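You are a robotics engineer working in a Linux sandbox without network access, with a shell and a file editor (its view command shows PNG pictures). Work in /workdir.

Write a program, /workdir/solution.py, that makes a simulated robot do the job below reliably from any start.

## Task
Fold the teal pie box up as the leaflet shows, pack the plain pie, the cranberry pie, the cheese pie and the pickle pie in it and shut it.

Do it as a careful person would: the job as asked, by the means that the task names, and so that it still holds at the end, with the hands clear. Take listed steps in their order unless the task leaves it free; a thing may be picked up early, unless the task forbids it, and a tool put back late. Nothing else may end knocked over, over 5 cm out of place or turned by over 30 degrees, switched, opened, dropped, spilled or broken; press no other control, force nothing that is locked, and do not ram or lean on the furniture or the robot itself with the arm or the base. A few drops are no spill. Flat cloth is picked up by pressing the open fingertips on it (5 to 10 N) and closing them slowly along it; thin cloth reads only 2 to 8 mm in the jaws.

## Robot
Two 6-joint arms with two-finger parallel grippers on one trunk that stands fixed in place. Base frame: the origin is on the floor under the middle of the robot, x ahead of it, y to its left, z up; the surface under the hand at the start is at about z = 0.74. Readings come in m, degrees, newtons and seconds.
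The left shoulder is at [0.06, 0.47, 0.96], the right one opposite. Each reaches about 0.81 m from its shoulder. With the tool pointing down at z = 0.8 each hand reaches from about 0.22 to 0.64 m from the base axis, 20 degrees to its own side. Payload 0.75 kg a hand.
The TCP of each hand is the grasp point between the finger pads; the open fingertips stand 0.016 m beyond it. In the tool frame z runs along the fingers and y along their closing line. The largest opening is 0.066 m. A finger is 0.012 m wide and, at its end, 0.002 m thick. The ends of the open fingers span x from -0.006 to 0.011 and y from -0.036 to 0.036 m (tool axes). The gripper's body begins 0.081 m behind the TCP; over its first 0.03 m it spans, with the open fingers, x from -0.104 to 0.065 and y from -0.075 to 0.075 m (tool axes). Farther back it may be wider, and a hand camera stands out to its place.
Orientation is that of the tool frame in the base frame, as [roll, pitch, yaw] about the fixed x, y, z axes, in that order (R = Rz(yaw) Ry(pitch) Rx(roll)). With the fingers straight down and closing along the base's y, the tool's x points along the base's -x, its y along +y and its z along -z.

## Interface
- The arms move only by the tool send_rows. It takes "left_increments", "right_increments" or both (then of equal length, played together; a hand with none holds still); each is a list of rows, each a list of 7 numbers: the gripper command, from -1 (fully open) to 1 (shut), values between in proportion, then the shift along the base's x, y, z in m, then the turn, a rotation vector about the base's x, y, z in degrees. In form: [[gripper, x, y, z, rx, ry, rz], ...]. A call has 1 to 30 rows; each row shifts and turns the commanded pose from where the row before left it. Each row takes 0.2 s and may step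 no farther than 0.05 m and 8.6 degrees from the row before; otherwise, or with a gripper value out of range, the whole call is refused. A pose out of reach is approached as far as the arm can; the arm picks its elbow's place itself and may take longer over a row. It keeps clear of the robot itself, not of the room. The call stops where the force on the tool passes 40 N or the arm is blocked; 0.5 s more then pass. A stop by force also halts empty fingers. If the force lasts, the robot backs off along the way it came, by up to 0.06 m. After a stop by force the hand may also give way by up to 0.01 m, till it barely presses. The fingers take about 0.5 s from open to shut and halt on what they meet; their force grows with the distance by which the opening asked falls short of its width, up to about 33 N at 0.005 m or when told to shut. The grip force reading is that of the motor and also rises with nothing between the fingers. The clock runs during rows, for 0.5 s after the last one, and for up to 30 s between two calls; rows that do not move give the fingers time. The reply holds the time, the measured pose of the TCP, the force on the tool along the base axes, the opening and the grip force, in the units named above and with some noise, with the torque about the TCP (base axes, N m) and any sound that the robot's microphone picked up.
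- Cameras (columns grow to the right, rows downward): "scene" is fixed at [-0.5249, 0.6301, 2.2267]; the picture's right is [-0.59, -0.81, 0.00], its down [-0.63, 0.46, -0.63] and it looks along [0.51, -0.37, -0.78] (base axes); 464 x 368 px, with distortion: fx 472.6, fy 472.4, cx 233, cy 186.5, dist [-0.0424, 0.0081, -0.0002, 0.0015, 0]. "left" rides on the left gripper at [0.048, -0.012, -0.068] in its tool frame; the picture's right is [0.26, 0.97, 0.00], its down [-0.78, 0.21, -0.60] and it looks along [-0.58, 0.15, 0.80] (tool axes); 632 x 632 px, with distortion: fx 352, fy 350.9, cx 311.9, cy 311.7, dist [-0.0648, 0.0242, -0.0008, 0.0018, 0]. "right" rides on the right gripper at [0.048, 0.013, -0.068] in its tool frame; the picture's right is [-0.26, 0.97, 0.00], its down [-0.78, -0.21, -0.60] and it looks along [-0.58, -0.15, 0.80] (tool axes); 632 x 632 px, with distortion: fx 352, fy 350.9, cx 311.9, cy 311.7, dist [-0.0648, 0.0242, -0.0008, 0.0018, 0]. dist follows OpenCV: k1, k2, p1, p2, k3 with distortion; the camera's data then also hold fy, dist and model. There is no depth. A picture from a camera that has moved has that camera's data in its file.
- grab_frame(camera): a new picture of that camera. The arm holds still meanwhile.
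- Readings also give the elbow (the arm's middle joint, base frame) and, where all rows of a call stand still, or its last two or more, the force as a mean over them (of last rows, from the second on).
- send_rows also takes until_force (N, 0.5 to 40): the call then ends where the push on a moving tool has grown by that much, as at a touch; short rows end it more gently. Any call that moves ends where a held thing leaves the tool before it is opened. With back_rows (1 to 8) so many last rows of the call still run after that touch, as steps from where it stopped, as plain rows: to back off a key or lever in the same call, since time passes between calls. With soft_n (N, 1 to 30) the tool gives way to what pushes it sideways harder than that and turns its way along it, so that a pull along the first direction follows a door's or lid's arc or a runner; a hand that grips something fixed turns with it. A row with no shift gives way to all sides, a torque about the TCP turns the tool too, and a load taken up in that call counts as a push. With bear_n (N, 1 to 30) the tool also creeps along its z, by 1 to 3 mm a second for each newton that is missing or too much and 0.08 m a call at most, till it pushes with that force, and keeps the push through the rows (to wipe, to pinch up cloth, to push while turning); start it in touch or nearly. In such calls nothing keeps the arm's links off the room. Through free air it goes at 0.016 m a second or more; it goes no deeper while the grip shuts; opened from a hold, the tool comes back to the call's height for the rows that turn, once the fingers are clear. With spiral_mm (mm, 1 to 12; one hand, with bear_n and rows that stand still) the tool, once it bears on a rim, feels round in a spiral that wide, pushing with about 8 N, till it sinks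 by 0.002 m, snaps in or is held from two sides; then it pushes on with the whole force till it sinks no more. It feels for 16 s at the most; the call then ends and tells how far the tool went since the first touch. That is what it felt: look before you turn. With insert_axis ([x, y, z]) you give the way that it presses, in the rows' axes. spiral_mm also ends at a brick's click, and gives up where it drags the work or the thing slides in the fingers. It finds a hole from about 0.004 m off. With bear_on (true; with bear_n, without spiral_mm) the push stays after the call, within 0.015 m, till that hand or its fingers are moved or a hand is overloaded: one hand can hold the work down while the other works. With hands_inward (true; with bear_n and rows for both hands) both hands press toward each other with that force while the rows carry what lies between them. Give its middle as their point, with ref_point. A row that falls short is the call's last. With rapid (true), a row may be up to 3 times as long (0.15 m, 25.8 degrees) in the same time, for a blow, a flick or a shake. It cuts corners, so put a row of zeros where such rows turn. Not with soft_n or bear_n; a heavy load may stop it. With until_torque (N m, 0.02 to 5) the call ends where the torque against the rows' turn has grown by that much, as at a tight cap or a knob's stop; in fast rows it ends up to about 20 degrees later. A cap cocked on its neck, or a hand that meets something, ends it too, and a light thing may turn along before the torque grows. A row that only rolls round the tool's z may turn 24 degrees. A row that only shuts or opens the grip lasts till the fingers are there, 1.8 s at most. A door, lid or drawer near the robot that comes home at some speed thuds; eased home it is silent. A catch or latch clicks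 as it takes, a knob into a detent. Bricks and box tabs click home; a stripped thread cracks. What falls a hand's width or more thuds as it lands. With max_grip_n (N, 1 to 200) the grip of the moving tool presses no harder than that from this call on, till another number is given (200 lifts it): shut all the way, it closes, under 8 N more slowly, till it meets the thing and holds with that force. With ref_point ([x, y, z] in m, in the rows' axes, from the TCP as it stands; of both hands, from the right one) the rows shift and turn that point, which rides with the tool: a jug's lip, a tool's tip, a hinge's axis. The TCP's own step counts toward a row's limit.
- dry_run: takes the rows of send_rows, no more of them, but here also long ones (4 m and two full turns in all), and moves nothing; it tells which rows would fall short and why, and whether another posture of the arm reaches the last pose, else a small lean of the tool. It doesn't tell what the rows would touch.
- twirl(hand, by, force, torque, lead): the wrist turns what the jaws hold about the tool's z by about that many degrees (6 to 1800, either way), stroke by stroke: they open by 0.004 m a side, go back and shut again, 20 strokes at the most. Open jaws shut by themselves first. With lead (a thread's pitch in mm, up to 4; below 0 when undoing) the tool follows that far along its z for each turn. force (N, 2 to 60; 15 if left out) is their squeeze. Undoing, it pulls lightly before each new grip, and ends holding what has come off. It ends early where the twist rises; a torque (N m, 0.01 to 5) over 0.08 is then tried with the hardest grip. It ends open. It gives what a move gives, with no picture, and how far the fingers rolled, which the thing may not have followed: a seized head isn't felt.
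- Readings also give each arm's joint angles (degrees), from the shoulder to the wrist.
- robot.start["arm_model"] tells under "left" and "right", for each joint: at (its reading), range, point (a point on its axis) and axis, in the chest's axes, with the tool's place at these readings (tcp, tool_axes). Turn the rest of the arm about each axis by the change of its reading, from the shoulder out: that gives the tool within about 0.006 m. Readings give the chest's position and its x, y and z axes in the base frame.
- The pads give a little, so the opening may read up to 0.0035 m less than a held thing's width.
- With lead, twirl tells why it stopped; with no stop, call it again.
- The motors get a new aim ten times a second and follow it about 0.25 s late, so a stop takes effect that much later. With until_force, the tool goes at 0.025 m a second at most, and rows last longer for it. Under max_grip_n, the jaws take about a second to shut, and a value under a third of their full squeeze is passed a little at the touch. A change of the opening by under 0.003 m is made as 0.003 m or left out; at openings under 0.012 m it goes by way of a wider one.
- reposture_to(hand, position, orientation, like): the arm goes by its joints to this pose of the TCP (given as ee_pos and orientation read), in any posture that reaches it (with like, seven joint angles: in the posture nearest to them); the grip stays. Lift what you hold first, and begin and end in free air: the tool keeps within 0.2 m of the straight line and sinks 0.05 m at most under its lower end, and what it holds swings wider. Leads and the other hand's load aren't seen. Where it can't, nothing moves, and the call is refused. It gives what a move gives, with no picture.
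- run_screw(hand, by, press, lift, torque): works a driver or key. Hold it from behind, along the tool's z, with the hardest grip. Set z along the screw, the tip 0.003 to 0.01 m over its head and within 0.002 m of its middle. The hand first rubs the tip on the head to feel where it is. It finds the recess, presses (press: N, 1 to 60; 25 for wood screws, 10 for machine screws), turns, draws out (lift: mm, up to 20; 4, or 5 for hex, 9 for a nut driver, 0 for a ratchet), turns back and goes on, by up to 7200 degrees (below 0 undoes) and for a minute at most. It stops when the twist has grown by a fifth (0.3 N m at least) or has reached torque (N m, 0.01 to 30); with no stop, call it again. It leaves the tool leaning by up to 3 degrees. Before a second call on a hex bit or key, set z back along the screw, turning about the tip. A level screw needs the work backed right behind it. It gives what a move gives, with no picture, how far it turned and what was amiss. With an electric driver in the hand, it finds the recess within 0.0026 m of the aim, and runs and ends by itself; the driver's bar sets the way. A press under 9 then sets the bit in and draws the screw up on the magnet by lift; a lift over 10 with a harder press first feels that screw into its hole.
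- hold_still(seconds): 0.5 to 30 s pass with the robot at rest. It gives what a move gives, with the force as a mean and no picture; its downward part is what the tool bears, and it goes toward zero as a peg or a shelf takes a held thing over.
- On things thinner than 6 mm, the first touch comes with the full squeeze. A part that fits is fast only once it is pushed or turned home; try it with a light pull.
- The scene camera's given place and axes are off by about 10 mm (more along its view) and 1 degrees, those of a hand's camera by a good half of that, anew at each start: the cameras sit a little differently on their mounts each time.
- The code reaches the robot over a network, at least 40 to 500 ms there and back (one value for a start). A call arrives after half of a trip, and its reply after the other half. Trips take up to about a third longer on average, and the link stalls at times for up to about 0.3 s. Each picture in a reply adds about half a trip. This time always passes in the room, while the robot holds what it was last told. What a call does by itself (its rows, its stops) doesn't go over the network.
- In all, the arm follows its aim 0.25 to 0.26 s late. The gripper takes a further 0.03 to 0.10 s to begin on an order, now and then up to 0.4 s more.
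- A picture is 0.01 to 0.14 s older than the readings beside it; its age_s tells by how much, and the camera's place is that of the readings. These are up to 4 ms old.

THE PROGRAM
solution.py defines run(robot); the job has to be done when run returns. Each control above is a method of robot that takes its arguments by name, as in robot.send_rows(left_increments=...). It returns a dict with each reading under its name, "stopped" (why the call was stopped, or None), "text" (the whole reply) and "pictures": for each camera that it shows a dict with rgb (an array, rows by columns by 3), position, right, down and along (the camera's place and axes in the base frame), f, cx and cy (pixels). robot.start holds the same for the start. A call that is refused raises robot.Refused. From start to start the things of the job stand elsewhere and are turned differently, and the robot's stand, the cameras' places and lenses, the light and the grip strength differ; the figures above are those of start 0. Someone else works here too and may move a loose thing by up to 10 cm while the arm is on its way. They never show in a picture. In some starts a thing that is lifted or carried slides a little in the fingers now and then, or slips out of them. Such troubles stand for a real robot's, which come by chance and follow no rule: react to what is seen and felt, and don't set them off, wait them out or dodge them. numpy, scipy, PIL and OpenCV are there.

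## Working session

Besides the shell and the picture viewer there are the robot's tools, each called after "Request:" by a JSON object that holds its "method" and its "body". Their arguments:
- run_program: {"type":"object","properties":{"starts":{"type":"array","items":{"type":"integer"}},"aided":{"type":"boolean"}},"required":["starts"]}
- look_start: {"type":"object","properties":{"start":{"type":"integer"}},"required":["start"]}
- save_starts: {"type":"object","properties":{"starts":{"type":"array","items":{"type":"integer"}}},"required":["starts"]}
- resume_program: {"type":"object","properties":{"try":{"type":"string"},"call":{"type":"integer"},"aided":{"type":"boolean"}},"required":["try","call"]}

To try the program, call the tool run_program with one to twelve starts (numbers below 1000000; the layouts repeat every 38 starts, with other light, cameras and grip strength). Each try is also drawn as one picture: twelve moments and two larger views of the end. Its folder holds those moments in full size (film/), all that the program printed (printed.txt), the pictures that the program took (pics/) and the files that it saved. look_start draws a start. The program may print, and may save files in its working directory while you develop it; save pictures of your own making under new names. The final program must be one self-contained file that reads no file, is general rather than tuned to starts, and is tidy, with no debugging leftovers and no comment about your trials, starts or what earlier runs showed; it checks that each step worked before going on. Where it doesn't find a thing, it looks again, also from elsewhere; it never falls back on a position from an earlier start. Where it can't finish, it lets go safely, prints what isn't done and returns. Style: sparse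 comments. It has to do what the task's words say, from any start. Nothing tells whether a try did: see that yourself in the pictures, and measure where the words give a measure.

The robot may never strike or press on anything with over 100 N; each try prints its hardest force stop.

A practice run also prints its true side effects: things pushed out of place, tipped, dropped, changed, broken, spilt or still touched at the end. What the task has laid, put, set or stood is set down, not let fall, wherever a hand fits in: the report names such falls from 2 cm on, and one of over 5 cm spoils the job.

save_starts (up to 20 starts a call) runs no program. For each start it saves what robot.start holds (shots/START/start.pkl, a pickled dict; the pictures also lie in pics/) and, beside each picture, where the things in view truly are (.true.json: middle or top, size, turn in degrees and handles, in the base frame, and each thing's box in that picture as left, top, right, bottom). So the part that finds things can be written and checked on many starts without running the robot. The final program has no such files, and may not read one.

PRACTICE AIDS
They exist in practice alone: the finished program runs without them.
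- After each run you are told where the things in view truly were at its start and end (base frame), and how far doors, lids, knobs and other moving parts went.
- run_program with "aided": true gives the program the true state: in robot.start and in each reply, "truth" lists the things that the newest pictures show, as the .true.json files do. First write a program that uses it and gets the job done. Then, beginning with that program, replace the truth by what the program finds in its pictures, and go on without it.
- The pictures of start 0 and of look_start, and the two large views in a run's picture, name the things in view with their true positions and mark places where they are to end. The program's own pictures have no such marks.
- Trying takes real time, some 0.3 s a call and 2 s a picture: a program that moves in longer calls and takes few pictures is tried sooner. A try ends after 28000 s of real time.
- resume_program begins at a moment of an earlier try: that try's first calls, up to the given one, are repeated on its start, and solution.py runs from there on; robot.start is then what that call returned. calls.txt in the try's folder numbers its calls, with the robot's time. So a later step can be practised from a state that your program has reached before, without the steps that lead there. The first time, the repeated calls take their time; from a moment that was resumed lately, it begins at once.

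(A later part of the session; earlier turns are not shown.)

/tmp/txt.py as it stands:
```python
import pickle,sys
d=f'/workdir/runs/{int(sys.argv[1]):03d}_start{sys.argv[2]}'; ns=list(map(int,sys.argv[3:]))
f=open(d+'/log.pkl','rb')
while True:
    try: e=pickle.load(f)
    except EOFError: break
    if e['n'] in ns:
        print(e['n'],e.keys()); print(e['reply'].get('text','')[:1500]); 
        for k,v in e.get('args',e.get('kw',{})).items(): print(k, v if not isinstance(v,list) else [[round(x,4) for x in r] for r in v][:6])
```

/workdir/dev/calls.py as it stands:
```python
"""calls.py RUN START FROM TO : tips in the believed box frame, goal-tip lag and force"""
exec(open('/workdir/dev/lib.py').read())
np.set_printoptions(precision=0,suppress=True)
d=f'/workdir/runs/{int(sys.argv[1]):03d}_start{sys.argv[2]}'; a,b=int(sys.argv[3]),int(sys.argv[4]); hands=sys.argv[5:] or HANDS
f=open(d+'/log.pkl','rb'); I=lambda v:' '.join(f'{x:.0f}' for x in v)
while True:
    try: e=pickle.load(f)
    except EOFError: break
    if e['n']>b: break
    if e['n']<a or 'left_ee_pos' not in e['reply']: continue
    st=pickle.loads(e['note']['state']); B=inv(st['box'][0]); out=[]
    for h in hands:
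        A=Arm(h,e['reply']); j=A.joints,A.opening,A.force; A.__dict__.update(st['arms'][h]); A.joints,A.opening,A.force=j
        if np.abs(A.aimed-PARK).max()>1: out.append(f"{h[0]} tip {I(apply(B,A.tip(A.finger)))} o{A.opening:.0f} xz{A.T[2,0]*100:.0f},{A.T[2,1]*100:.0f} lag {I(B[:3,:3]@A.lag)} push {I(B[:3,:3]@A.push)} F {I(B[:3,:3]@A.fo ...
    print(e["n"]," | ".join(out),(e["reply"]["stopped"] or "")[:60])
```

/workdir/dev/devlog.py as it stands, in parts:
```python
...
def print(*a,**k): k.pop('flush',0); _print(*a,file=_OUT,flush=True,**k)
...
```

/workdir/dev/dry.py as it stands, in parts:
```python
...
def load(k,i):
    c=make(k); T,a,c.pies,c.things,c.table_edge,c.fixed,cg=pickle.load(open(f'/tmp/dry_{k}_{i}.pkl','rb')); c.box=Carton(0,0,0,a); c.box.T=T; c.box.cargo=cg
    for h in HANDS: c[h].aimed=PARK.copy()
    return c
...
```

```bash
cd /workdir && for s in 55 60 45 62 46 43 39 113 38 40 41 42; do echo "## $s"; python3 dev/p.py 79 $s | grep -E "RECOVER|FAILED|DONE|END|!" | cut -c1-150; done; python3 dev/p.py 79 113 | cut -c1-200
```

```text
## 55
260 SEE r [380,159] -1 front=49/50 ridge=6/1! inner=-2/1 || fear-=84 fear+=87 box=384,155,-2
294 ! stopped in row 3 (right hand): the held thing left the tool
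298 ! heard: click,click
382 ! stopped in row 28 (left hand): the held thing left the tool
383 ! stopped in row 5 (left hand): the held thing left the tool
384 ! stopped in row 4 (left hand): the held thing left the tool
438 ! stopped in row 2 (left hand): the held thing left the tool
439 ! stopped in row 4 (left hand): the held thing left the tool
581 SEE r [323,55] 0 back=89/89 lid=93/93 flap=70/87! bear-=83/90! || box=326,51,0
581 DONE
586 END box=326,51,0 real 2948
## 60
154 ! stopped in row 3 (left hand): the force on the tool passed its limit at 43 N 
154 RECOVER Astray: stopped in row 3 (left hand): the force on the tool passed its limit at 43 N 
199 ! stopped in row 2 (left hand): the force on the tool passed its limit at 43 N 
199 RECOVER Astray: stopped in row 2 (left hand): the force on the tool passed its limit at 43 N 
216 ! stopped in row 2 (left hand): the force on the tool passed its limit at 45 N 
216 RECOVER Astray: stopped in row 2 (left hand): the force on the tool passed its limit at 45 N 
234 ! stopped in row 2 (left hand): the force on the tool passed its limit at 43 N 
234 RECOVER Astray: stopped in row 2 (left hand): the force on the tool passed its limit at 43 N 
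404 ! heard: click,click
435 ! stopped in row 27 (left hand): the arm was blocked
435 RECOVER Astray: stopped in row 27 (left hand): the arm was blocked
579 ! stopped in row 26 (left hand): the held thing left the tool
580 ! stopped in row 7 (left hand): the held thing left the tool
621 ! stopped in row 28 (left hand): the held thing left the tool
622 ! stopped in row 6 (left hand): the held thing left the tool
762 SEE r [383,28] 0 back=90/90 lid=92/93 flap=68/88! bear-=78/90! || box=381,27,-1
762 DONE
765 END box=381,27,-1 real 3536
## 45
267 ! stopped in row 3 (right hand): the held thing left the tool
274 ! heard: click,click
361 SEE l [370,42] -1 back=42/44 lid=18/nan wing+=66/nan side-=95/90!
366 ! stopped in row 4 (left hand): the held thing left the tool
394 ! stopped in row 26 (left hand): the held thing left the tool
395 ! stopped in row 6 (left hand): the held thing left the tool
531 SEE r [347,-7] -1 back=87/88 lid=92/94 flap=58/86! || bear-=89 box=338,-9,-1
531 DONE
534 END box=338,-9,-1 real 2859
## 62
306 ! stopped in row 3 (right hand): the held thing left the tool
311 ! heard: click,click
425 ! stopped in row 26 (left hand): the held thing left the tool
426 ! stopped in row 4 (left hand): the held thing left the tool
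427 ! stopped in row 6 (left hand): the held thing left the tool
451 ! stopped in row 28 (left hand): the held thing left the tool
562 RECOVER Astray: the carton is not where it was
602 SEE r [306,59] 9 back=97/88! lid=83/95! flap=70/85! || bear+=89 box=315,49,9
602 DONE
609 END box=315,49,9 real 3232
## 46
352 ! stopped in row 2 (right hand): the held thing left the tool
359 ! heard: click,click
485 ! stopped in row 24 (left hand): the held thing left the tool
486 ! stopped in row 4 (left hand): the held thing left the tool
490 ! stopped in row 2 (left hand): the held thing left the tool
509 SEE l [357,60] 10 back=41/40 lid=19/19 side+=93/89! wing-=69/69
532 ! stopped in row 2 (left hand): the held thing left the tool
533 ! stopped in row 4 (left hand): the held thing left the tool
683 SEE r [342,-3] 0 back=83/89! lid=102/93! flap=61/87! bear+=81/90! || bear+=90 box=340,-5,0
683 DONE
689 END box=340,-5,0 real 3109
## 43
163 SEE r [421,65] 25 side-=45/39! fear-=0/0 bear-=1/0 || box=430,67,24
280 SEE r [380,50] 1 front=49/50 ridge=6/1! inner=-3/1! || fear-=84 fear+=82
310 SEE r [379,51] 1 front=53/53 ridge=49/32! inner=-2/17! || side-=85 side+=85 fear+=84 box=385,51,1
327 ! stopped in row 3 (right hand): the held thing left the tool
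333 ! heard: click,click
424 ! stopped in row 28 (left hand): the held thing left the tool
425 ! stopped in row 6 (left hand): the held thing left the tool
426 ! stopped in row 2 (left hand): the held thing left the tool
469 ! stopped in row 28 (left hand): the held thing left the tool
470 ! stopped in row 4 (left hand): the held thing left the tool
484 SEE l [384,41] -7 front=84/90! back=42/42 lid=19/nan wing-=95/nan || bear-=84
610 SEE r [345,-7] -1 back=91/90 lid=91/92 flap=70/88! side+=94/89! bear-=79/90! || bear-=90 ridge=80 box=348,-10,-1
610 DONE
615 END box=348,-10,-1 real 2911
## 39
115 ! stopped in row 3 (left hand): the force on the tool passed its limit at 40 N 
115 RECOVER Astray: stopped in row 3 (left hand): the force on the tool passed its limit at 40 N 
294 ! stopped in row 3 (right hand): the held thing left the tool
301 ! heard: click,click
391 ! stopped in row 28 (left hand): the held thing left the tool
392 ! stopped in row 6 (left hand): the held thing left the tool
445 ! stopped in row 28 (left hand): the held thing left the tool
585 SEE r [388,-15] -9 back=91/90 lid=90/92 flap=70/88! bear-=79/90! || box=383,-18,-10
585 DONE
589 END box=383,-18,-10 real 2565
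## 113
144 ! right hand out of reach,approached as far as the arm can: row 5 (row 5: the arm would meet the robot's body; short by 0.004 m and 0.0 degrees)
144 RECOVER Astray: right hand out of reach,approached as far as the arm can: row 5 (row 5: the arm would meet the robot's body; short by 0.004 m and
145 ! right hand out of reach,approached as far as the arm can: row 1 (row 1: the arm would meet the robot's body; short by 0.029 m and 3.0 degrees)
146 ! right hand out of reach,approached as far as the arm can: row 1 (row 1: the arm would meet the robot's body; short by 0.028 m and 3.0 degrees)
149 FAILED folding up the sides Trouble(Astray("right hand out of reach,approached as far as the arm can: row 1 (row 1: the arm would meet the robot's
150 ! right hand out of reach,approached as far as the arm can: row 1 (row 1: the arm would meet the robot's body; short by 0.028 m and 3.0 degrees)
151 ! right hand out of reach,approached as far as the arm can: row 1 (row 1: the arm would meet the robot's body; short by 0.028 m and 3.0 degrees)
152 ! right hand out of reach,approached as far as the arm can: row 1 (row 1: the arm would meet the robot's body; short by 0.014 m and 2.0 degrees)
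153 END side+=70 fear+=-12 bear+=-13 box=457,85,23 real 761
## 38
297 ! stopped in row 2 (right hand): the held thing left the tool
303 ! stopped in row 4 (left hand): the force on the tool passed its limit at 40 N 
303 RECOVER Astray: stopped in row 4 (left hand): the force on the tool passed its limit at 40 N 
314 SEE l [386,52] 1 front=88/90 ridge=81/70! inner=108/108 || side-=90 side+=90 fear-=90 fear+=90 box=383,47,0
326 ! heard: click,click
413 ! stopped in row 28 (left hand): the held thing left the tool
414 ! stopped in row 4 (left hand): the held thing left the tool
416 ! stopped in row 1 (left hand): the held thing left the tool
461 ! stopped in row 28 (left hand): the held thing left the tool
462 ! stopped in row 4 (left hand): the held thing left the tool
601 SEE r [345,-6] -1 back=90/90 lid=90/92 flap=72/88! bear-=79/90! || box=343,-11,-1
601 DONE
605 END box=343,-11,-1 real 2908
## 40
274 ! stopped in row 3 (right hand): the held thing left the tool
282 ! heard: click,click
391 ! stopped in row 4 (left hand): the held thing left the tool
416 ! stopped in row 24 (left hand): the held thing left the tool
417 ! stopped in row 1 (left hand): the held thing left the tool
418 ! stopped in row 4 (left hand): the held thing left the tool
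420 ! stopped in row 6 (left hand): the held thing left the tool
434 ! stopped in row 23 (left hand): the held thing left the tool
576 SEE r [347,-8] 0 back=89/90 lid=91/92 flap=61/88! bear-=80/90! || bear-=90 box=343,-10,0
576 DONE
579 END box=343,-10,0 real 2897
## 41
286 ! stopped in row 3 (right hand): the held thing left the tool
296 ! stopped in row 4 (left hand): the force on the tool passed its limit at 40 N 
296 RECOVER Astray: stopped in row 4 (left hand): the force on the tool passed its limit at 40 N 
311 SEE l [384,37] -9 front=52/52 ridge=91/56! inner=9/52! || side-=90 side+=90 fear-=88 fear+=88 box=381,38,-9
326 ! stopped in row 1 (right hand): the held thing left the tool
330 ! heard: click,click
431 ! stopped in row 26 (left hand): the held thing left the tool
432 ! stopped in row 8 (left hand): the held thing left the tool
433 ! stopped in row 2 (left hand): the held thing left the tool
474 ! stopped in row 28 (left hand): the held thing left the tool
475 ! stopped in row 6 (left hand): the held thing left the tool
514 RECOVER Astray: the plain pie is not where it was
628 SEE r [422,-49] 1 back=87/87 lid=92/95 flap=70/85! bear-=82/89! || bear-=89 wing-=96
628 DONE
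631 END box=418,-50,1 real 2832
## 42
300 ! stopped in row 3 (right hand): the held thing left the tool
306 ! heard: click,click
395 ! stopped in row 28 (left hand): the held thing left the tool
396 ! stopped in row 4 (left hand): the held thing left the tool
397 ! stopped in row 2 (left hand): the held thing left the tool
400 ! stopped in row 4 (left hand): the held thing left the tool
421 SEE l [390,42] 1 back=39/39 lid=18/18 side+=94/89! wing-=68/70
425 ! stopped in row 24 (left hand): the held thing left the tool
426 ! stopped in row 4 (left hand): the held thing left the tool
427 ! stopped in row 6 (left hand): the held thing left the tool
428 ! stopped in row 4 (left hand): the held thing left the tool
429 ! stopped in row 2 (left hand): the held thing left the tool
586 SEE r [319,19] 0 back=85/88 lid=95/94 flap=66/85! || bear+=89 box=314,16,0
586 DONE
590 END box=314,16,0 real 2790
#### 079_start113
46 == the side+ wall is not up
46 SLIDE to [330,60] -4
47 PLAN 0.54 l+0 at [3,45,20]
54 SEE l [369,48] -6 || box=361,47,-6
54 PLAN 2.33 l-1 at [121,61,21] hold [-40,47]
71 drive True lag 2,-2,-3 side+=32 box=359,46,-5
77 SEE l [365,46] -5 side+=12/12 fear+=-0/nan bear+=0/0
77 SLIDE to [330,60] -5
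79 PLAN 0.39 l+0 at [4,46,20]
87 SEE l [342,55] -5 || box=334,55,-5
87 PLAN 2.37 l-1 at [120,67,22] hold [-39,19]
112 peak side+=143 fear+=-18 bear+=-18 box=333,53,-5 lag 1,0,-2
116 SEE l [337,53] -4 side+=86/87 fear+=-16/-13 bear+=-12/-13 || box=332,53,-4
116 == the side- wall is not up
116 SLIDE to [430,60] 24
118 PLAN 0.33 l+0 at [89,36,37]
127 SEE l [429,59] 24 || side+=86 box=424,60,24
127 PLAN 1.59 r+1 at [-123,1,23] hold [12,28]
143 drive True lag 7,5,15 box=428,63,25
144 ! right hand out of reach,approached as far as the arm can: row 5 (row 5: the arm would meet the robot's body; short by 0.004 m and 0.0 degrees)
144 RECOVER Astray: right hand out of reach,approached as far as the arm can: row 5 (row 5: the arm would meet the robot's body; short by 0.004 m and
145 ! right hand out of reach,approached as far as the arm can: row 1 (row 1: the arm would meet the robot's body; short by 0.029 m and 3.0 degrees)
146 ! right hand out of reach,approached as far as the arm can: row 1 (row 1: the arm would meet the robot's body; short by 0.028 m and 3.0 degrees)
149 FAILED folding up the sides Trouble(Astray("right hand out of reach,approached as far as the arm can: row 1 (row 1: the arm would meet the robot's body; sho
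150 ! right hand out of reach,approached as far as the arm can: row 1 (row 1: the arm would meet the robot's body; short by 0.028 m and 3.0 degrees)
The right hand is not clear: right hand out of reach,approached as far as the arm can: row 1 (row 1: the arm would meet the robot's body; short by 0.028 m and 3
151 ! right hand out of reach,approached as far as the arm can: row 1 (row 1: the arm would meet the robot's body; short by 0.028 m and 3.0 degrees)
The left hand is not clear: right hand out of reach,approached as far as the arm can: row 1 (row 1: the arm would meet the robot's body; short by 0.028 m and 3.
152 ! right hand out of reach,approached as far as the arm can: row 1 (row 1: the arm would meet the robot's body; short by 0.014 m and 2.0 degrees)
The right hand is not clear: right hand out of reach,approached as far as the arm can: row 1 (row 1: the arm would meet the robot's body; short by 0.014 m and 2
153 END side+=70 fear+=-12 bear+=-13 box=457,85,23 real 761
```

```bash
cd /workdir && cat > /tmp/tray.py <<'E'
import pickle,sys,glob
for s in sys.argv[2:]:
    L=open(glob.glob(f'/workdir/runs/{int(sys.argv[1]):03d}_start{s}')[0]+'/log.pkl','rb'); last=None; lastn=0
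    print('##',s)
    while True:
        try: e=pickle.load(L)
        except EOFError: break
        r=e['reply']
        for t in (r.get('truth') or []) if isinstance(r,dict) else []:
            if t.get('name')=='pie tray':
                p=(round(t['middle'][0]*1000),round(t['middle'][1]*1000),round(t.get('turn',t.get('turned',0))))
                if last is None or max(abs(a-b) for a,b in zip(p,last))>1: print(lastn,'->',e['n'],e['tag'],p); last=p
                lastn=e['n']
E
python3 /tmp/tray.py 79 55 60 39 41; cat src/36_things.py
```

```text
## 55
# ---------------------------------------------------------------- finding the leaflet and the pies

LEAFLET_LEAN = 29.5
# The teal drawings on the leaflet: across, up, half width, half height.
DRAWINGS = np.array([(154, 224, 43, 18), (54, 234, 40, 16), (-46, 234, 40, 16), (-149, 234, 43, 16), (153, 148, 41, 19), (54, 147, 42, 16),
                     (-43, 143, 25, 26), (-141, 142, 25, 30), (154, 58, 42, 27), (28, 58, 53, 34), (-123, 54, 40, 38)], float)
PIE_RADIUS, PIE_HEIGHT, PIE_TOP = 25.5, 32.0, TABLE + 35
PIES = ("plain", "cranberry", "cheese", "pickle")
TOPPINGS = np.array([(0.3, -0.45, 0.2), (0.85, 0.0, -0.5), (0.12, -0.45, 0.25), (0.3, -0.22, -0.65)])  # log r/g, log b/g, log brightness


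def ring(count):
    angles = np.arange(count) * 360 / count
    return np.stack([cos(angles), sin(angles), 0 * angles], 1)


def shown(view, P):
    """Pixels of points, and whether the picture shows them."""
    u = view.project(P)
    seen = view.inside(u) & ((P - view.T[:3, 3]) @ view.T[:3, 2] > 30)
    return u, seen & (pick(view.hidden, u) == 0)


def pick(image, u):
    return image[np.clip(u[..., 1] + 0.5, 0, image.shape[0] - 1).astype(int), np.clip(u[..., 0] + 0.5, 0, image.shape[1] - 1).astype(int)]


def spread(places, points):
    """The points of a thing on the table for each of its places (x, y, yaw)."""
    c, s = cos(places[:, 2:]), sin(places[:, 2:])
    x, y, z = points.T
    return np.stack([places[:, :1] + c * x - s * y, places[:, 1:2] + s * x + c * y, TABLE + z + 0 * c], -1)


def find_leaflet(views):
    """The pose of the middle of the leaflet's foot; None if it is not made out."""
    flat = np.array([np.c_[np.zeros(8), d[:2] + k * ring(8)[:, :2] * d[2:]] for d in DRAWINGS for k in (0.55, 1.3)])
    points = flat.reshape(-1, 3) @ rot(Y * LEAFLET_LEAN).T

    def scores(places):
        total = 0
        for view in views:
            u, seen = shown(view, spread(places, points))
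            ink = (pick(view.teal, u) / 0.18).clip(0, 1)
            ink, paper = (np.where(seen, a, 0).reshape(len(places), -1, 2, 8).mean(-1) for a in (ink, (1 - ink) * (pick(view.grey, u) > 70)))
            total = total + (ink[..., 0] * paper[..., 1]).sum(1)
        return total

    places = lattice(np.arange(430, 850, 14.0), np.arange(-200, 480, 14.0), np.arange(-28, 29, 7.0))
    best = places[np.concatenate([scores(part) for part in np.array_split(places, 12)]).argmax()]
    for step in (4, 1.5):
        places = best + lattice(*[np.arange(-3, 4)] * 3) * [step, step, step / 3]
        best, score = places[scores(places).argmax()], scores(places).max()
    return pose((*best[:2], TABLE), rot(Z * best[2])) if score > 3.5 else None


def leaflet_blocks(T):
    return [block(T @ pose(R=rot(Y * LEAFLET_LEAN)), (-3, -214, 0), (60, 214, 312)), block(T, (60, -214, 0), (200, 214, 100))]


def tray_block(tops):
    """The tray under the pies, which stand on it in a square."""
    middle = vec(*tops.mean(0)[:2], TABLE)
    corners = (tops - middle)[:, :2] @ [1, 1j]
    if np.ptp(np.abs(corners)) > 12:
        return block(pose(middle), (-140, -140, 0), (140, 140, 5))
    return block(pose(middle, rot(Z * (np.angle((corners ** 4).sum(), deg=True) / 4 + 45))), (-97, -97, 0), (97, 97, 5))


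def warmth(view):
    return (view.colour[..., 0] - view.colour[..., 2]) / (view.grey + 15)


PIE_RIMS = np.vstack([ring(40) * (PIE_RADIUS - 1.2), ring(40) * (PIE_RADIUS - 3) - Z * (PIE_HEIGHT - 3)])


def pie_outline(view, p):
    """Points on the edge of a pie as the camera sees it, with their pixels and outward normals."""
    P = p + PIE_RIMS
    u = view.project(P)
    order = cv2.convexHull(u.astype(np.float32), returnPoints=False).ravel()
    P, u = P[order], u[order]
    n = unit(np.roll(u, -1, 0) - np.roll(u, 1, 0))[:, ::-1] * [1, -1]
    return P, u, n * np.sign(((u - u.mean(0)) * n).sum(1))[:, None]


def fit_pie(view, p, level_sd=0.1):
    """The middle of a pie's top from its outline, and the share of the outline that was found."""
    warm, level = cv2.GaussianBlur(warmth(view), (0, 0), 1).clip(0, 0.5), p[2]
    prior = np.diag([0.1, 0.1, 30 / level_sd ** 2])
    for reach in (9, 5, 3):
        P, u, n = pie_outline(view, p)
        J = np.stack([((view.project(P + e) - u) * n).sum(1) for e in (X, Y, Z)], 1)
        scale = np.linalg.norm(J[:, :2], axis=1).mean()
        k = np.linspace(-reach, reach, 31) * scale
        S = u[:, None] + n[:, None] * k[:, None]
        drop = sample(warm, S - n[:, None] * 2) - sample(warm, S + n[:, None] * 2)
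        drop *= view.inside(S, 6) & (pick(view.hidden, S) == 0)
        offset, found, step = k[drop.argmax(1)], drop.max(1) > 0.12, np.zeros(3)
        for _ in range(4):
            w = found / (1 + ((offset - J @ step) / (0.4 * reach * scale)) ** 2)
            step = np.linalg.solve(J.T @ (J * w[:, None]) + prior, J.T @ (w * offset) - prior @ Z * (p[2] - level))
        p = p + step
    return p, (found & (np.abs(offset - J @ step) < 2.2 * scale)).mean()


def topping(view, p):
    """How unlike each of the four kinds a pie's top is."""
    top, rim = (sample3(view.colour, view.project(p - Z * 2 + np.vstack([ring(24) * r for r in radii]))) for radii in ((4, 8, 12), (21.5,)))
    r, g, b = top.mean(0) + 3
    return np.linalg.norm(vec(np.log(r / g), np.log(b / g), np.log(top.mean() / np.median(rim.mean(1)))) - TOPPINGS, axis=1) ** 2


def sample3(image, u):
    return np.stack([sample(image[..., i], u) for i in range(3)], -1)


def find_pies(view, around, reach=230.0, level=PIE_TOP):
    """The pies that a picture shows near a point, each as the middle of its top and its unlikeness to each kind."""
    axis = np.arange(-reach, reach + 1, 3.0)
    grid = lattice(around[0] + axis, around[1] + axis, [level]).reshape(len(axis), -1, 3)
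    u, seen = shown(view, grid)
    warm = np.where(seen, (pick(warmth(view), u) > 0.3) - 0.5, 0).astype(np.float32)
    r = np.hypot(*np.meshgrid(*[np.arange(-14, 15) * 3.0] * 2))
    rim, outside = (r > 10) & (r < 24), (r > 29) & (r < 40)
    score = cv2.filter2D(warm, -1, (rim / rim.sum() - 0.6 * outside / outside.sum()).astype(np.float32))
    pies = []
    while score.max() > 0.42 and len(pies) < 6:
        guess = grid[np.unravel_index(score.argmax(), score.shape)]
        score[np.linalg.norm(grid - guess, axis=-1) < 42] = 0
        p, share = fit_pie(view, guess)
        if share > 0.4:
            pies.append((p, topping(view, p)))
    return piesTraceback (most recent call last):
  File "/tmp/tray.py", line 11, in <module>
    p=(round(t['middle'][0]*1000),round(t['middle'][1]*1000),round(t.get('turn',t.get('turned',0))))
             ~^^^^^^^^^^
KeyError: 'middle'
```

```bash
cd /workdir && python3 - <<'E'
import pickle
L=open('/workdir/runs/079_start55/log.pkl','rb')
n=0
while n<2:
    e=pickle.load(L); r=e['reply']
    for t in (r.get('truth') or []):
        if t.get('name')=='pie tray': print(t); n+=1
E
python3 dev/calls.py 79 113 136 153; python3 /tmp/txt.py 79 113 144 145 147 148 149 | grep -vE "chest|moment|finger_force|grip_width|allow" | cut -c1-330
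```

```text
{'name': 'pie tray', 'centre': [0.37, -0.19, 0.744], 'size': [0.19, 0.19, 0.008], 'yaw': 137.0, 'tilt': 0, 'foot_top_z': [0.74, 0.748]}
{'name': 'pie tray', 'centre': [0.37, -0.19, 0.744], 'size': [0.19, 0.19, 0.008], 'yaw': 137.0, 'tilt': 0, 'foot_top_z': [0.74, 0.748]}
136 l tip 7 23 6 o66 xz30,-0 lag -2 -2 -2 push -8 -0 -22 F -2 3 1 | r tip -131 -6 2 o44 xz13,-34 lag -1 4 3 push 16 0 0 F 2 0 -3 
137 l tip 7 23 6 o66 xz30,-0 lag -2 -2 -2 push -8 -0 -22 F -0 2 -0 | r tip -130 -4 9 o44 xz12,-35 lag -0 2 2 push 16 0 0 F 4 2 -3 
138 l tip 7 23 6 o66 xz30,0 lag -1 -2 -2 push -8 -0 -22 F -1 1 -0 | r tip -129 -6 11 o44 xz12,-34 lag 0 4 4 push 16 0 0 F 1 0 -4 
139 l tip 7 23 6 o66 xz30,0 lag -1 -2 -2 push -8 -0 -22 F -0 1 1 | r tip -128 -7 15 o44 xz13,-34 lag 1 4 5 push 17 0 -1 F -1 0 -4 
140 l tip 7 23 6 o66 xz30,0 lag -1 -2 -2 push -8 -0 -22 F 0 0 -0 | r tip -126 -7 19 o44 xz13,-34 lag 1 5 5 push 16 0 -2 F -1 -1 -2 
141 l tip 7 23 6 o66 xz30,0 lag -1 -2 -2 push -8 -0 -22 F -1 2 0 | r tip -124 -6 21 o44 xz12,-33 lag 3 4 6 push 16 0 -4 F -4 -5 1 
142 l tip 7 23 6 o66 xz30,0 lag -1 -2 -2 push -8 -0 -22 F -2 5 -0 | r tip -125 -8 17 o44 xz13,-32 lag 7 5 15 push 16 0 -5 F -5 -5 1 
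144 l tip 40 31 8 o66 xz29,-2 lag -35 -10 -4 push 0 0 -22 F -2 4 1 | r tip -168 32 14 o44 xz12,-29 lag 23 -34 26 push 0 0 0 F 3 2 -2 
145 l tip 60 33 12 o66 xz29,-4 lag -20 -2 -5 push 0 0 -22 F -2 3 0 | r tip -168 32 14 o44 xz12,-29 lag -14 7 47 push 0 0 0 F 3 2 -2 
146 l tip 80 30 21 o66 xz31,-6 lag -20 2 36 push 0 0 0 F -1 1 -2 | r tip -168 32 14 o44 xz12,-29 lag 0 0 -0 push 0 0 0 F 2 2 -3 
147 l tip 131 28 106 o66 xz36,-16 lag -46 17 -38 push 0 0 0 F 4 -7 -2 | r tip -168 31 14 o44 xz12,-29 lag 0 0 -0 push 0 0 0 F 3 2 -1 
148 l tip 132 29 106 o66 xz36,-15 lag -46 16 -38 push 0 0 0 F 2 -4 -2 | r tip -168 31 15 o44 xz12,-29 lag -14 7 47 push 0 0 0 F 3 2 -0 
149 l tip 132 29 107 o66 xz36,-16 lag -0 -0 -0 push 0 0 0 F 2 -3 -2 | r tip -168 31 15 o44 xz12,-29 lag -14 7 47 push 0 0 0 F 2 2 -2 
150 l tip 132 29 107 o66 xz36,-16 lag -0 -0 -1 push 0 0 0 F 2 -3 -1 | r tip -168 31 15 o44 xz12,-29 lag -14 7 47 push 0 0 0 F 2 2 -1 
151 r tip -168 31 15 o44 xz12,-29 lag 0 -0 -0 push 0 0 0 F 2 1 -1 
152 l tip 181 23 157 o66 xz39,-26 lag -23 8 -28 push 0 0 0 F -4 4 -1 
144 dict_keys(['name', 'kw', 'reply', 'n', 'tag', 'note'])
clock: 454.0
left_ee_pos: [0.4507, 0.1124, 0.7599]
left_orientation: [-179.5, -15.5, -103.3]
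left_force: [-3.2, 3.0, 0.6]
left_joint angles: [37.2, 46.3, 0.0, 78.6, 18.5, 49.6, 102.6]
left_elbow: [0.2652, 0.3142, 1.1239]
right_ee_pos: [0.2771, 0.0339, 0.777]
right_orientation: [-160.3, -10.4, -68.2]
right_force: [2.0, 3.6, -1.6]
right_joint angles: [74.4, 49.9, 0.0, 69.2, -25.6, 59.3, -26.3]
right_elbow: [0.1321, -0.212, 1.1081]
right hand out of reach, approached as far as the arm can: row 5 (row 5: the arm would meet the robot's body; short by 0.004 m and 0.0 degrees)
right_increments [[-0.3333, -0.0173, 0.0061, 0.0087, 0.7931, 0.337, 1.0222], [-0.3333, -0.014, 0.005, -0.0018, -0.093, 0.6001, 0.8841], [-0.3333, -0.0141, 0.0046, -0.0018, -0.1084, 0.5959, 0.8809], [-0.3333, -0.0142, 0.0042, -0.0018, -0.1235, 0.5912, 0.8777], [-0.3333, -0.0028, -0.0018, 0.0026, -0.0903, -0.27, 0.165], [-0.3333, 
left_increments [[-1.0, 0.0077, 0.0052, 0.0003, 0.005, -0.3894, 0.8036], [-1.0, 0.0076, 0.0054, 0.0003, 0.0108, -0.3892, 0.8034], [-1.0, 0.0075, 0.0055, 0.0004, 0.0167, -0.389, 0.8032], [-1.0, 0.0074, 0.0057, 0.0004, 0.0225, -0.3887, 0.8029], [-1.0, 0.0, 0.0, 0.0, 0.0, 0.0, 0.0], [-1.0, 0.0, 0.0, 0.0, 0.0, 0.0, 0.0]]
145 dict_keys(['name', 'kw', 'reply', 'n', 'tag', 'note'])
clock: 455.1
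left_ee_pos: [0.4675, 0.1216, 0.7644]
left_orientation: [-178.3, -15.6, -101.9]
left_force: [-2.9, 2.3, 0.3]
left_joint angles: [35.5, 46.3, 0.0, 77.6, 18.0, 49.5, 102.9]
left_elbow: [0.2699, 0.3201, 1.124]
right_ee_pos: [0.2771, 0.0338, 0.7771]
right_orientation: [-160.3, -10.4, -68.3]
right_force: [1.8, 3.4, -2.0]
right_joint angles: [74.4, 49.9, 0.0, 69.2, -25.6, 59.4, -26.2]
right_elbow: [0.1321, -0.212, 1.1081]
right hand out of reach, approached as far as the arm can: row 1 (row 1: the arm would meet the robot's body; short by 0.029 m and 3.0 degrees)
right_increments [[-0.3333, -0.0261, 0.0077, -0.0077, -1.1488, 1.1976, 2.3389], [-0.3333, -0.0261, 0.0077, -0.0077, -1.1488, 1.1976, 2.3389], [-0.3333, -0.0, -0.0, -0.0, -0.0, -0.0, -0.0], [-0.3333, 0.0, 0.0, 0.0, 0.0, -0.0, 0.0], [-0.3333, -0.0022, -0.0013, 0.004, -0.2689, 0.2377, -0.2134], [-0.3333, -0.0018, -0.0002, 0.0041, 0
left_increments [[-1.0, 0.0148, 0.0088, 0.0059, -0.1791, -0.9563, 1.5976], [-1.0, 0.0148, 0.0088, 0.0059, -0.1791, -0.9563, 1.5976], [-1.0, 0.0, 0.0, 0.0, 0.0, 0.0, 0.0], [-1.0, 0.0, 0.0, 0.0, 0.0, 0.0, 0.0], [-1.0, 0.0, 0.0, 0.0, 0.0, 0.0, 0.0], [-1.0, 0.0, 0.0, 0.0, 0.0, 0.0, 0.0]]
147 dict_keys(['name', 'kw', 'reply', 'n', 'tag', 'note'])
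clock: 459.9
left_ee_pos: [0.5326, 0.1465, 0.8568]
left_orientation: [-171.3, -19.4, -97.7]
left_force: [6.3, -4.8, -2.3]
left_joint angles: [29.4, 40.0, 0.0, 71.1, 17.9, 54.5, 104.5]
left_elbow: [0.2679, 0.353, 1.151]
right_ee_pos: [0.2771, 0.0334, 0.7773]
right_orientation: [-160.3, -10.4, -68.3]
right_force: [1.9, 3.4, -1.2]
right_joint angles: [74.4, 49.8, 0.0, 69.2, -25.6, 59.4, -26.2]
right_elbow: [0.1321, -0.212, 1.1081]
left_increments [[-1.0, 0.0242, 0.0019, 0.0234, -2.1278, -2.6227, 2.1337], [-1.0, 0.0242, 0.0019, 0.0234, -2.1278, -2.6227, 2.1337], [-1.0, -0.0, 0.0, -0.0, 0.0, 0.0, -0.0], [-1.0, 0.0, -0.0, 0.0, -0.0, -0.0, -0.0], [-1.0, -0.0049, 0.0048, -0.0004, 0.545, 0.7967, 0.0104], [-1.0, -0.0002, 0.0017, 0.0046, 0.0153, 0.0016, 0.0116]]
148 dict_keys(['name', 'kw', 'reply', 'n', 'tag', 'note'])
clock: 461.0
left_ee_pos: [0.5328, 0.147, 0.857]
left_orientation: [-171.4, -19.4, -97.7]
left_force: [3.5, -2.7, -2.0]
left_joint angles: [29.3, 40.0, 0.0, 71.1, 17.9, 54.6, 104.5]
left_elbow: [0.2679, 0.3529, 1.152]
right_ee_pos: [0.277, 0.0334, 0.7774]
right_orientation: [-160.3, -10.4, -68.4]
right_force: [1.6, 3.2, -0.4]
right_joint angles: [74.4, 49.8, 0.0, 69.3, -25.6, 59.4, -26.2]
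right_elbow: [0.1321, -0.212, 1.1081]
right hand out of reach, approached as far as the arm can: row 1 (row 1: the arm would meet the robot's body; short by 0.028 m and 3.0 degrees)
right_increments [[-0.3333, -0.0255, 0.007, -0.0076, -1.1823, 1.2736, 2.2245], [-0.3333, -0.0255, 0.007, -0.0076, -1.1823, 1.2736, 2.2245], [-0.3333, 0.0, -0.0, -0.0, 0.0, 0.0, -0.0], [-0.3333, 0.0, -0.0, 0.0, -0.0, 0.0, 0.0], [-0.3333, -0.0037, -0.0004, 0.004, -0.2209, 0.2068, 0.0016], [-0.3333, -0.0014, -0.0002, 0.0043, -0.026
left_increments [[-1.0, 0.0001, -0.0011, -0.0027, -0.0029, 0.1116, -0.0942], [-1.0, 0.0001, -0.0011, -0.0027, -0.0029, 0.1116, -0.0942], [-1.0, 0.0, 0.0, 0.0, 0.0, 0.0, 0.0], [-1.0, 0.0, 0.0, 0.0, 0.0, 0.0, 0.0], [-1.0, 0.0, 0.0, 0.0, 0.0, 0.0, 0.0], [-1.0, 0.0, 0.0, 0.0, 0.0, 0.0, 0.0]]
149 dict_keys(['name', 'kw', 'reply', 'n', 'tag', 'note'])
clock: 462.1
left_ee_pos: [0.5328, 0.1473, 0.8573]
left_orientation: [-171.3, -19.4, -97.7]
left_force: [2.6, -1.8, -2.1]
left_joint angles: [29.3, 40.0, 0.0, 71.2, 17.9, 54.6, 104.5]
left_elbow: [0.2679, 0.3529, 1.152]
right_ee_pos: [0.2773, 0.0335, 0.7775]
right_orientation: [-160.3, -10.4, -68.4]
right_force: [1.4, 2.9, -2.1]
right_joint angles: [74.4, 49.8, 0.0, 69.3, -25.6, 59.4, -26.2]
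right_elbow: [0.1321, -0.212, 1.1081]
right hand out of reach, approached as far as the arm can: row 1 (row 1: the arm would meet the robot's body; short by 0.028 m and 3.0 degrees)
right_increments [[-0.3333, -0.0265, 0.0075, -0.0071, -1.2057, 1.3515, 2.2539], [-0.3333, -0.0265, 0.0075, -0.0071, -1.2057, 1.3515, 2.2539], [-0.3333, 0.0, 0.0, 0.0, 0.0, -0.0, 0.0], [-0.3333, 0.0, -0.0, -0.0, -0.0, 0.0, -0.0], [-0.3333, -0.0018, -0.0014, 0.0031, -0.219, 0.0556, -0.0332], [-0.3333, -0.0014, -0.0002, 0.0043, 0.0
```

```bash
cd /workdir && python3 dev/calls.py 79 113 126 137; python3 /tmp/txt.py 79 113 130 131 132 133 134 143 | grep -vE "chest|moment|finger_force|grip_width|allow|elbow|orient" | cut -c1-420; sed -i "s/t\['middle'\]/t['centre']/g; s/t.get('turn',t.get('turned',0))/t['yaw']/" /tmp/tray.py; python3 /tmp/tray.py 79 55 60 39 41; cat dev/calls.py
```

```text
126 l tip 89 56 194 o66 xz23,52 lag 0 -1 1 push 0 0 0 F 4 -5 -1 
128 l tip 8 23 48 o66 xz31,-0 lag -1 -2 1 push 0 0 0 F -1 0 2 
129 l tip 8 23 50 o66 xz31,-0 lag -1 -1 -0 push 0 0 0 F -0 2 0 | r tip -122 -4 46 o44 xz10,-34 lag -1 -0 -2 push 0 0 0 F -4 -5 2 
131 l tip 9 22 6 o66 xz31,-1 lag -2 -0 -2 push 0 0 -22 F 4 -8 22 | r tip -125 -4 47 o44 xz10,-34 lag -1 -0 -2 push 0 0 0 F -1 -1 -1 
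133 l tip 7 21 6 o66 xz31,-0 lag -1 -1 -1 push 0 0 -22 F 3 -8 26 | r tip -138 -2 1 o44 xz10,-35 lag -2 -0 -0 push 0 0 -3 F -2 -2 4 
134 l tip 7 21 6 o66 xz31,-0 lag -1 -1 -1 push -0 0 -22 F 3 -8 27 | r tip -133 -3 1 o44 xz11,-34 lag 0 0 -0 push 1 -0 -2 F -8 -6 5 
135 l tip 8 22 6 o65 xz30,-0 lag -2 -1 -2 push -8 0 -22 F 11 -4 26 | r tip -131 -2 2 o47 xz11,-35 lag -2 -1 -1 push 16 -0 -2 F -18 2 -1 
136 l tip 7 23 6 o66 xz30,-0 lag -2 -2 -2 push -8 -0 -22 F -2 3 1 | r tip -131 -6 2 o44 xz13,-34 lag -1 4 3 push 16 0 0 F 2 0 -3 
137 l tip 7 23 6 o66 xz30,-0 lag -2 -2 -2 push -8 -0 -22 F -0 2 -0 | r tip -130 -4 9 o44 xz12,-35 lag -0 2 2 push 16 0 0 F 4 2 -3 
130 dict_keys(['name', 'kw', 'reply', 'n', 'tag', 'note'])
taken
camera left
131 dict_keys(['name', 'kw', 'reply', 'n', 'tag', 'note'])
clock: 434.6
left_ee_pos: [0.4249, 0.0902, 0.7577]
left_force: [6.5, -5.7, 22.1]
left_joint angles: [40.5, 46.3, 0.0, 79.4, 20.0, 49.4, 102.1]
right_ee_pos: [0.3098, 0.0096, 0.8033]
right_force: [-0.8, -1.2, -0.9]
right_joint angles: [71.0, 44.2, 0.0, 75.4, -28.7, 56.9, -22.8]
left_increments [[-1.0, -0.0025, 0.0035, -0.0155, 0.6478, 0.9585, 0.0957], [-1.0, 0.0006, 0.0004, -0.0053, -0.0094, 0.0086, 0.0356], [-1.0, 0.0004, 0.0002, -0.0053, -0.0095, 0.0086, 0.0046], [-1.0, 0.0004, 0.0002, -0.0053, -0.0095, 0.0086, 0.0049], [-1.0, 0.0007, -0.0001, -0.0049, -0.056, -0.0458, 0.0052], [-1.0, 0.0014, -0.0007, -0.0042, -0.1519, -0.1584, 0.0055]]
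right_increments [[-0.3333, 0.0006, -0.0016, 0.0058, 0.3737, 0.0426, -0.4809], [-0.3333, 0.0, 0.0, 0.0, 0.0, 0.0, 0.0], [-0.3333, 0.0, 0.0, 0.0, 0.0, 0.0, 0.0], [-0.3333, 0.0, 0.0, 0.0, 0.0, 0.0, 0.0], [-0.3333, 0.0, 0.0, 0.0, 0.0, 0.0, 0.0], [-0.3333, 0.0, 0.0, 0.0, 0.0, 0.0, 0.0]]
132 dict_keys(['name', 'kw', 'reply', 'n', 'tag', 'note'])
taken
camera right
133 dict_keys(['name', 'kw', 'reply', 'n', 'tag', 'note'])
clock: 438.6
left_ee_pos: [0.4246, 0.0905, 0.7577]
left_force: [5.6, -6.2, 26.2]
left_joint angles: [40.5, 46.3, 0.0, 79.4, 19.9, 49.5, 102.3]
right_ee_pos: [0.3175, 0.0141, 0.7653]
right_force: [-1.0, -2.8, 4.2]
right_joint angles: [70.4, 49.4, 0.0, 73.6, -29.8, 53.4, -21.4]
right_increments [[-0.3333, 0.0026, 0.0008, -0.0091, -0.2216, -0.0331, -0.0963], [-0.3333, 0.0007, 0.0004, -0.0033, -0.0028, 0.0113, 0.0331], [-0.3333, 0.0006, 0.0004, -0.0033, -0.0027, 0.0112, 0.0388], [-0.3333, 0.0006, 0.0004, -0.0033, -0.0027, 0.0111, 0.0384], [-0.3333, 0.0006, 0.0004, -0.0033, -0.0026, 0.011, 0.0379], [-0.3333, 0.0006, 0.0004, -0.0033, -0.0026, 0.0109, 0.0375]]
left_increments [[-1.0, -0.004, 0.005, -0.0084, 1.0655, 0.6949, -0.3128], [-1.0, 0.0, 0.0, 0.0, 0.0, 0.0, 0.0], [-1.0, 0.0, 0.0, 0.0, 0.0, 0.0, 0.0], [-1.0, 0.0, 0.0, 0.0, 0.0, 0.0, 0.0], [-1.0, 0.0, 0.0, 0.0, 0.0, 0.0, 0.0], [-1.0, 0.0, 0.0, 0.0, 0.0, 0.0, 0.0]]
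134 dict_keys(['name', 'kw', 'reply', 'n', 'tag', 'note'])
clock: 439.9
left_ee_pos: [0.4246, 0.0906, 0.7577]
left_force: [5.5, -6.2, 26.7]
left_joint angles: [40.5, 46.3, 0.0, 79.4, 19.9, 49.5, 102.3]
right_ee_pos: [0.3224, 0.0162, 0.7651]
right_force: [-5.0, -8.3, 4.6]
right_joint angles: [69.9, 50.4, 0.0, 71.5, -29.0, 54.7, -23.3]
right_increments [[-0.3333, 0.0051, 0.0018, 0.0021, -0.0392, -0.062, -0.0288], [-0.3333, 0.0051, 0.0012, 0.0009, 0.068, -0.1456, -0.1063]]
left_increments [[-1.0, -0.0009, -0.0007, -0.0, -0.0032, 0.0494, -0.1021], [-1.0, -0.0009, -0.0007, -0.0, -0.0031, 0.0494, -0.1021]]
143 dict_keys(['name', 'kw', 'reply', 'n', 'tag', 'note'])
taken
camera scene
## 55
0 -> 0 None (370, -190, 137)
44 -> 127 ('inspect', {'side-': (0, 108), 'fear-': (-60, 20), 'bear-': (-60, 20)}) (421, -219, 109)
## 60
0 -> 0 None (319, -312, -51)
65 -> 614 None (460, -461, -89)
## 39
0 -> 0 None (412, -225, -111)
561 -> 574 None (412, -230, -110)
## 41
0 -> 0 None (470, -351, -48)
"""calls.py RUN START FROM TO : tips in the believed box frame, goal-tip lag and force"""
exec(open('/workdir/dev/lib.py').read())
np.set_printoptions(precision=0,suppress=True)
d=f'/workdir/runs/{int(sys.argv[1]):03d}_start{sys.argv[2]}'; a,b=int(sys.argv[3]),int(sys.argv[4]); hands=sys.argv[5:] or HANDS
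f=open(d+'/log.pkl','rb'); I=lambda v:' '.join(f'{x:.0f}' for x in v)
while True:
    try: e=pickle.load(f)
    except EOFError: break
    if e['n']>b: break
    if e['n']<a or 'left_ee_pos' not in e['reply']: continue
    st=pickle.loads(e['note']['state']); B=inv(st['box'][0]); out=[]
    for h in hands:
        A=Arm(h,e['reply']); j=A.joints,A.opening,A.force; A.__dict__.update(st['arms'][h]); A.joints,A.opening,A.force=j
        if np.abs(A.aimed-PARK).max()>1: out.append(f"{h[0]} tip {I(apply(B,A.tip(A.finger)))} o{A.opening:.0f} xz{A.T[2,0]*100:.0f},{A.T[2,1]*100:.0f} lag {I(B[:3,:3]@A.lag)} push {I(B[:3,:3]@A.push)} F {I(B[:3,:3]@A.force)}")
    print(e["n"]," | ".join(out),(e["reply"]["stopped"] or "")[:60])
```

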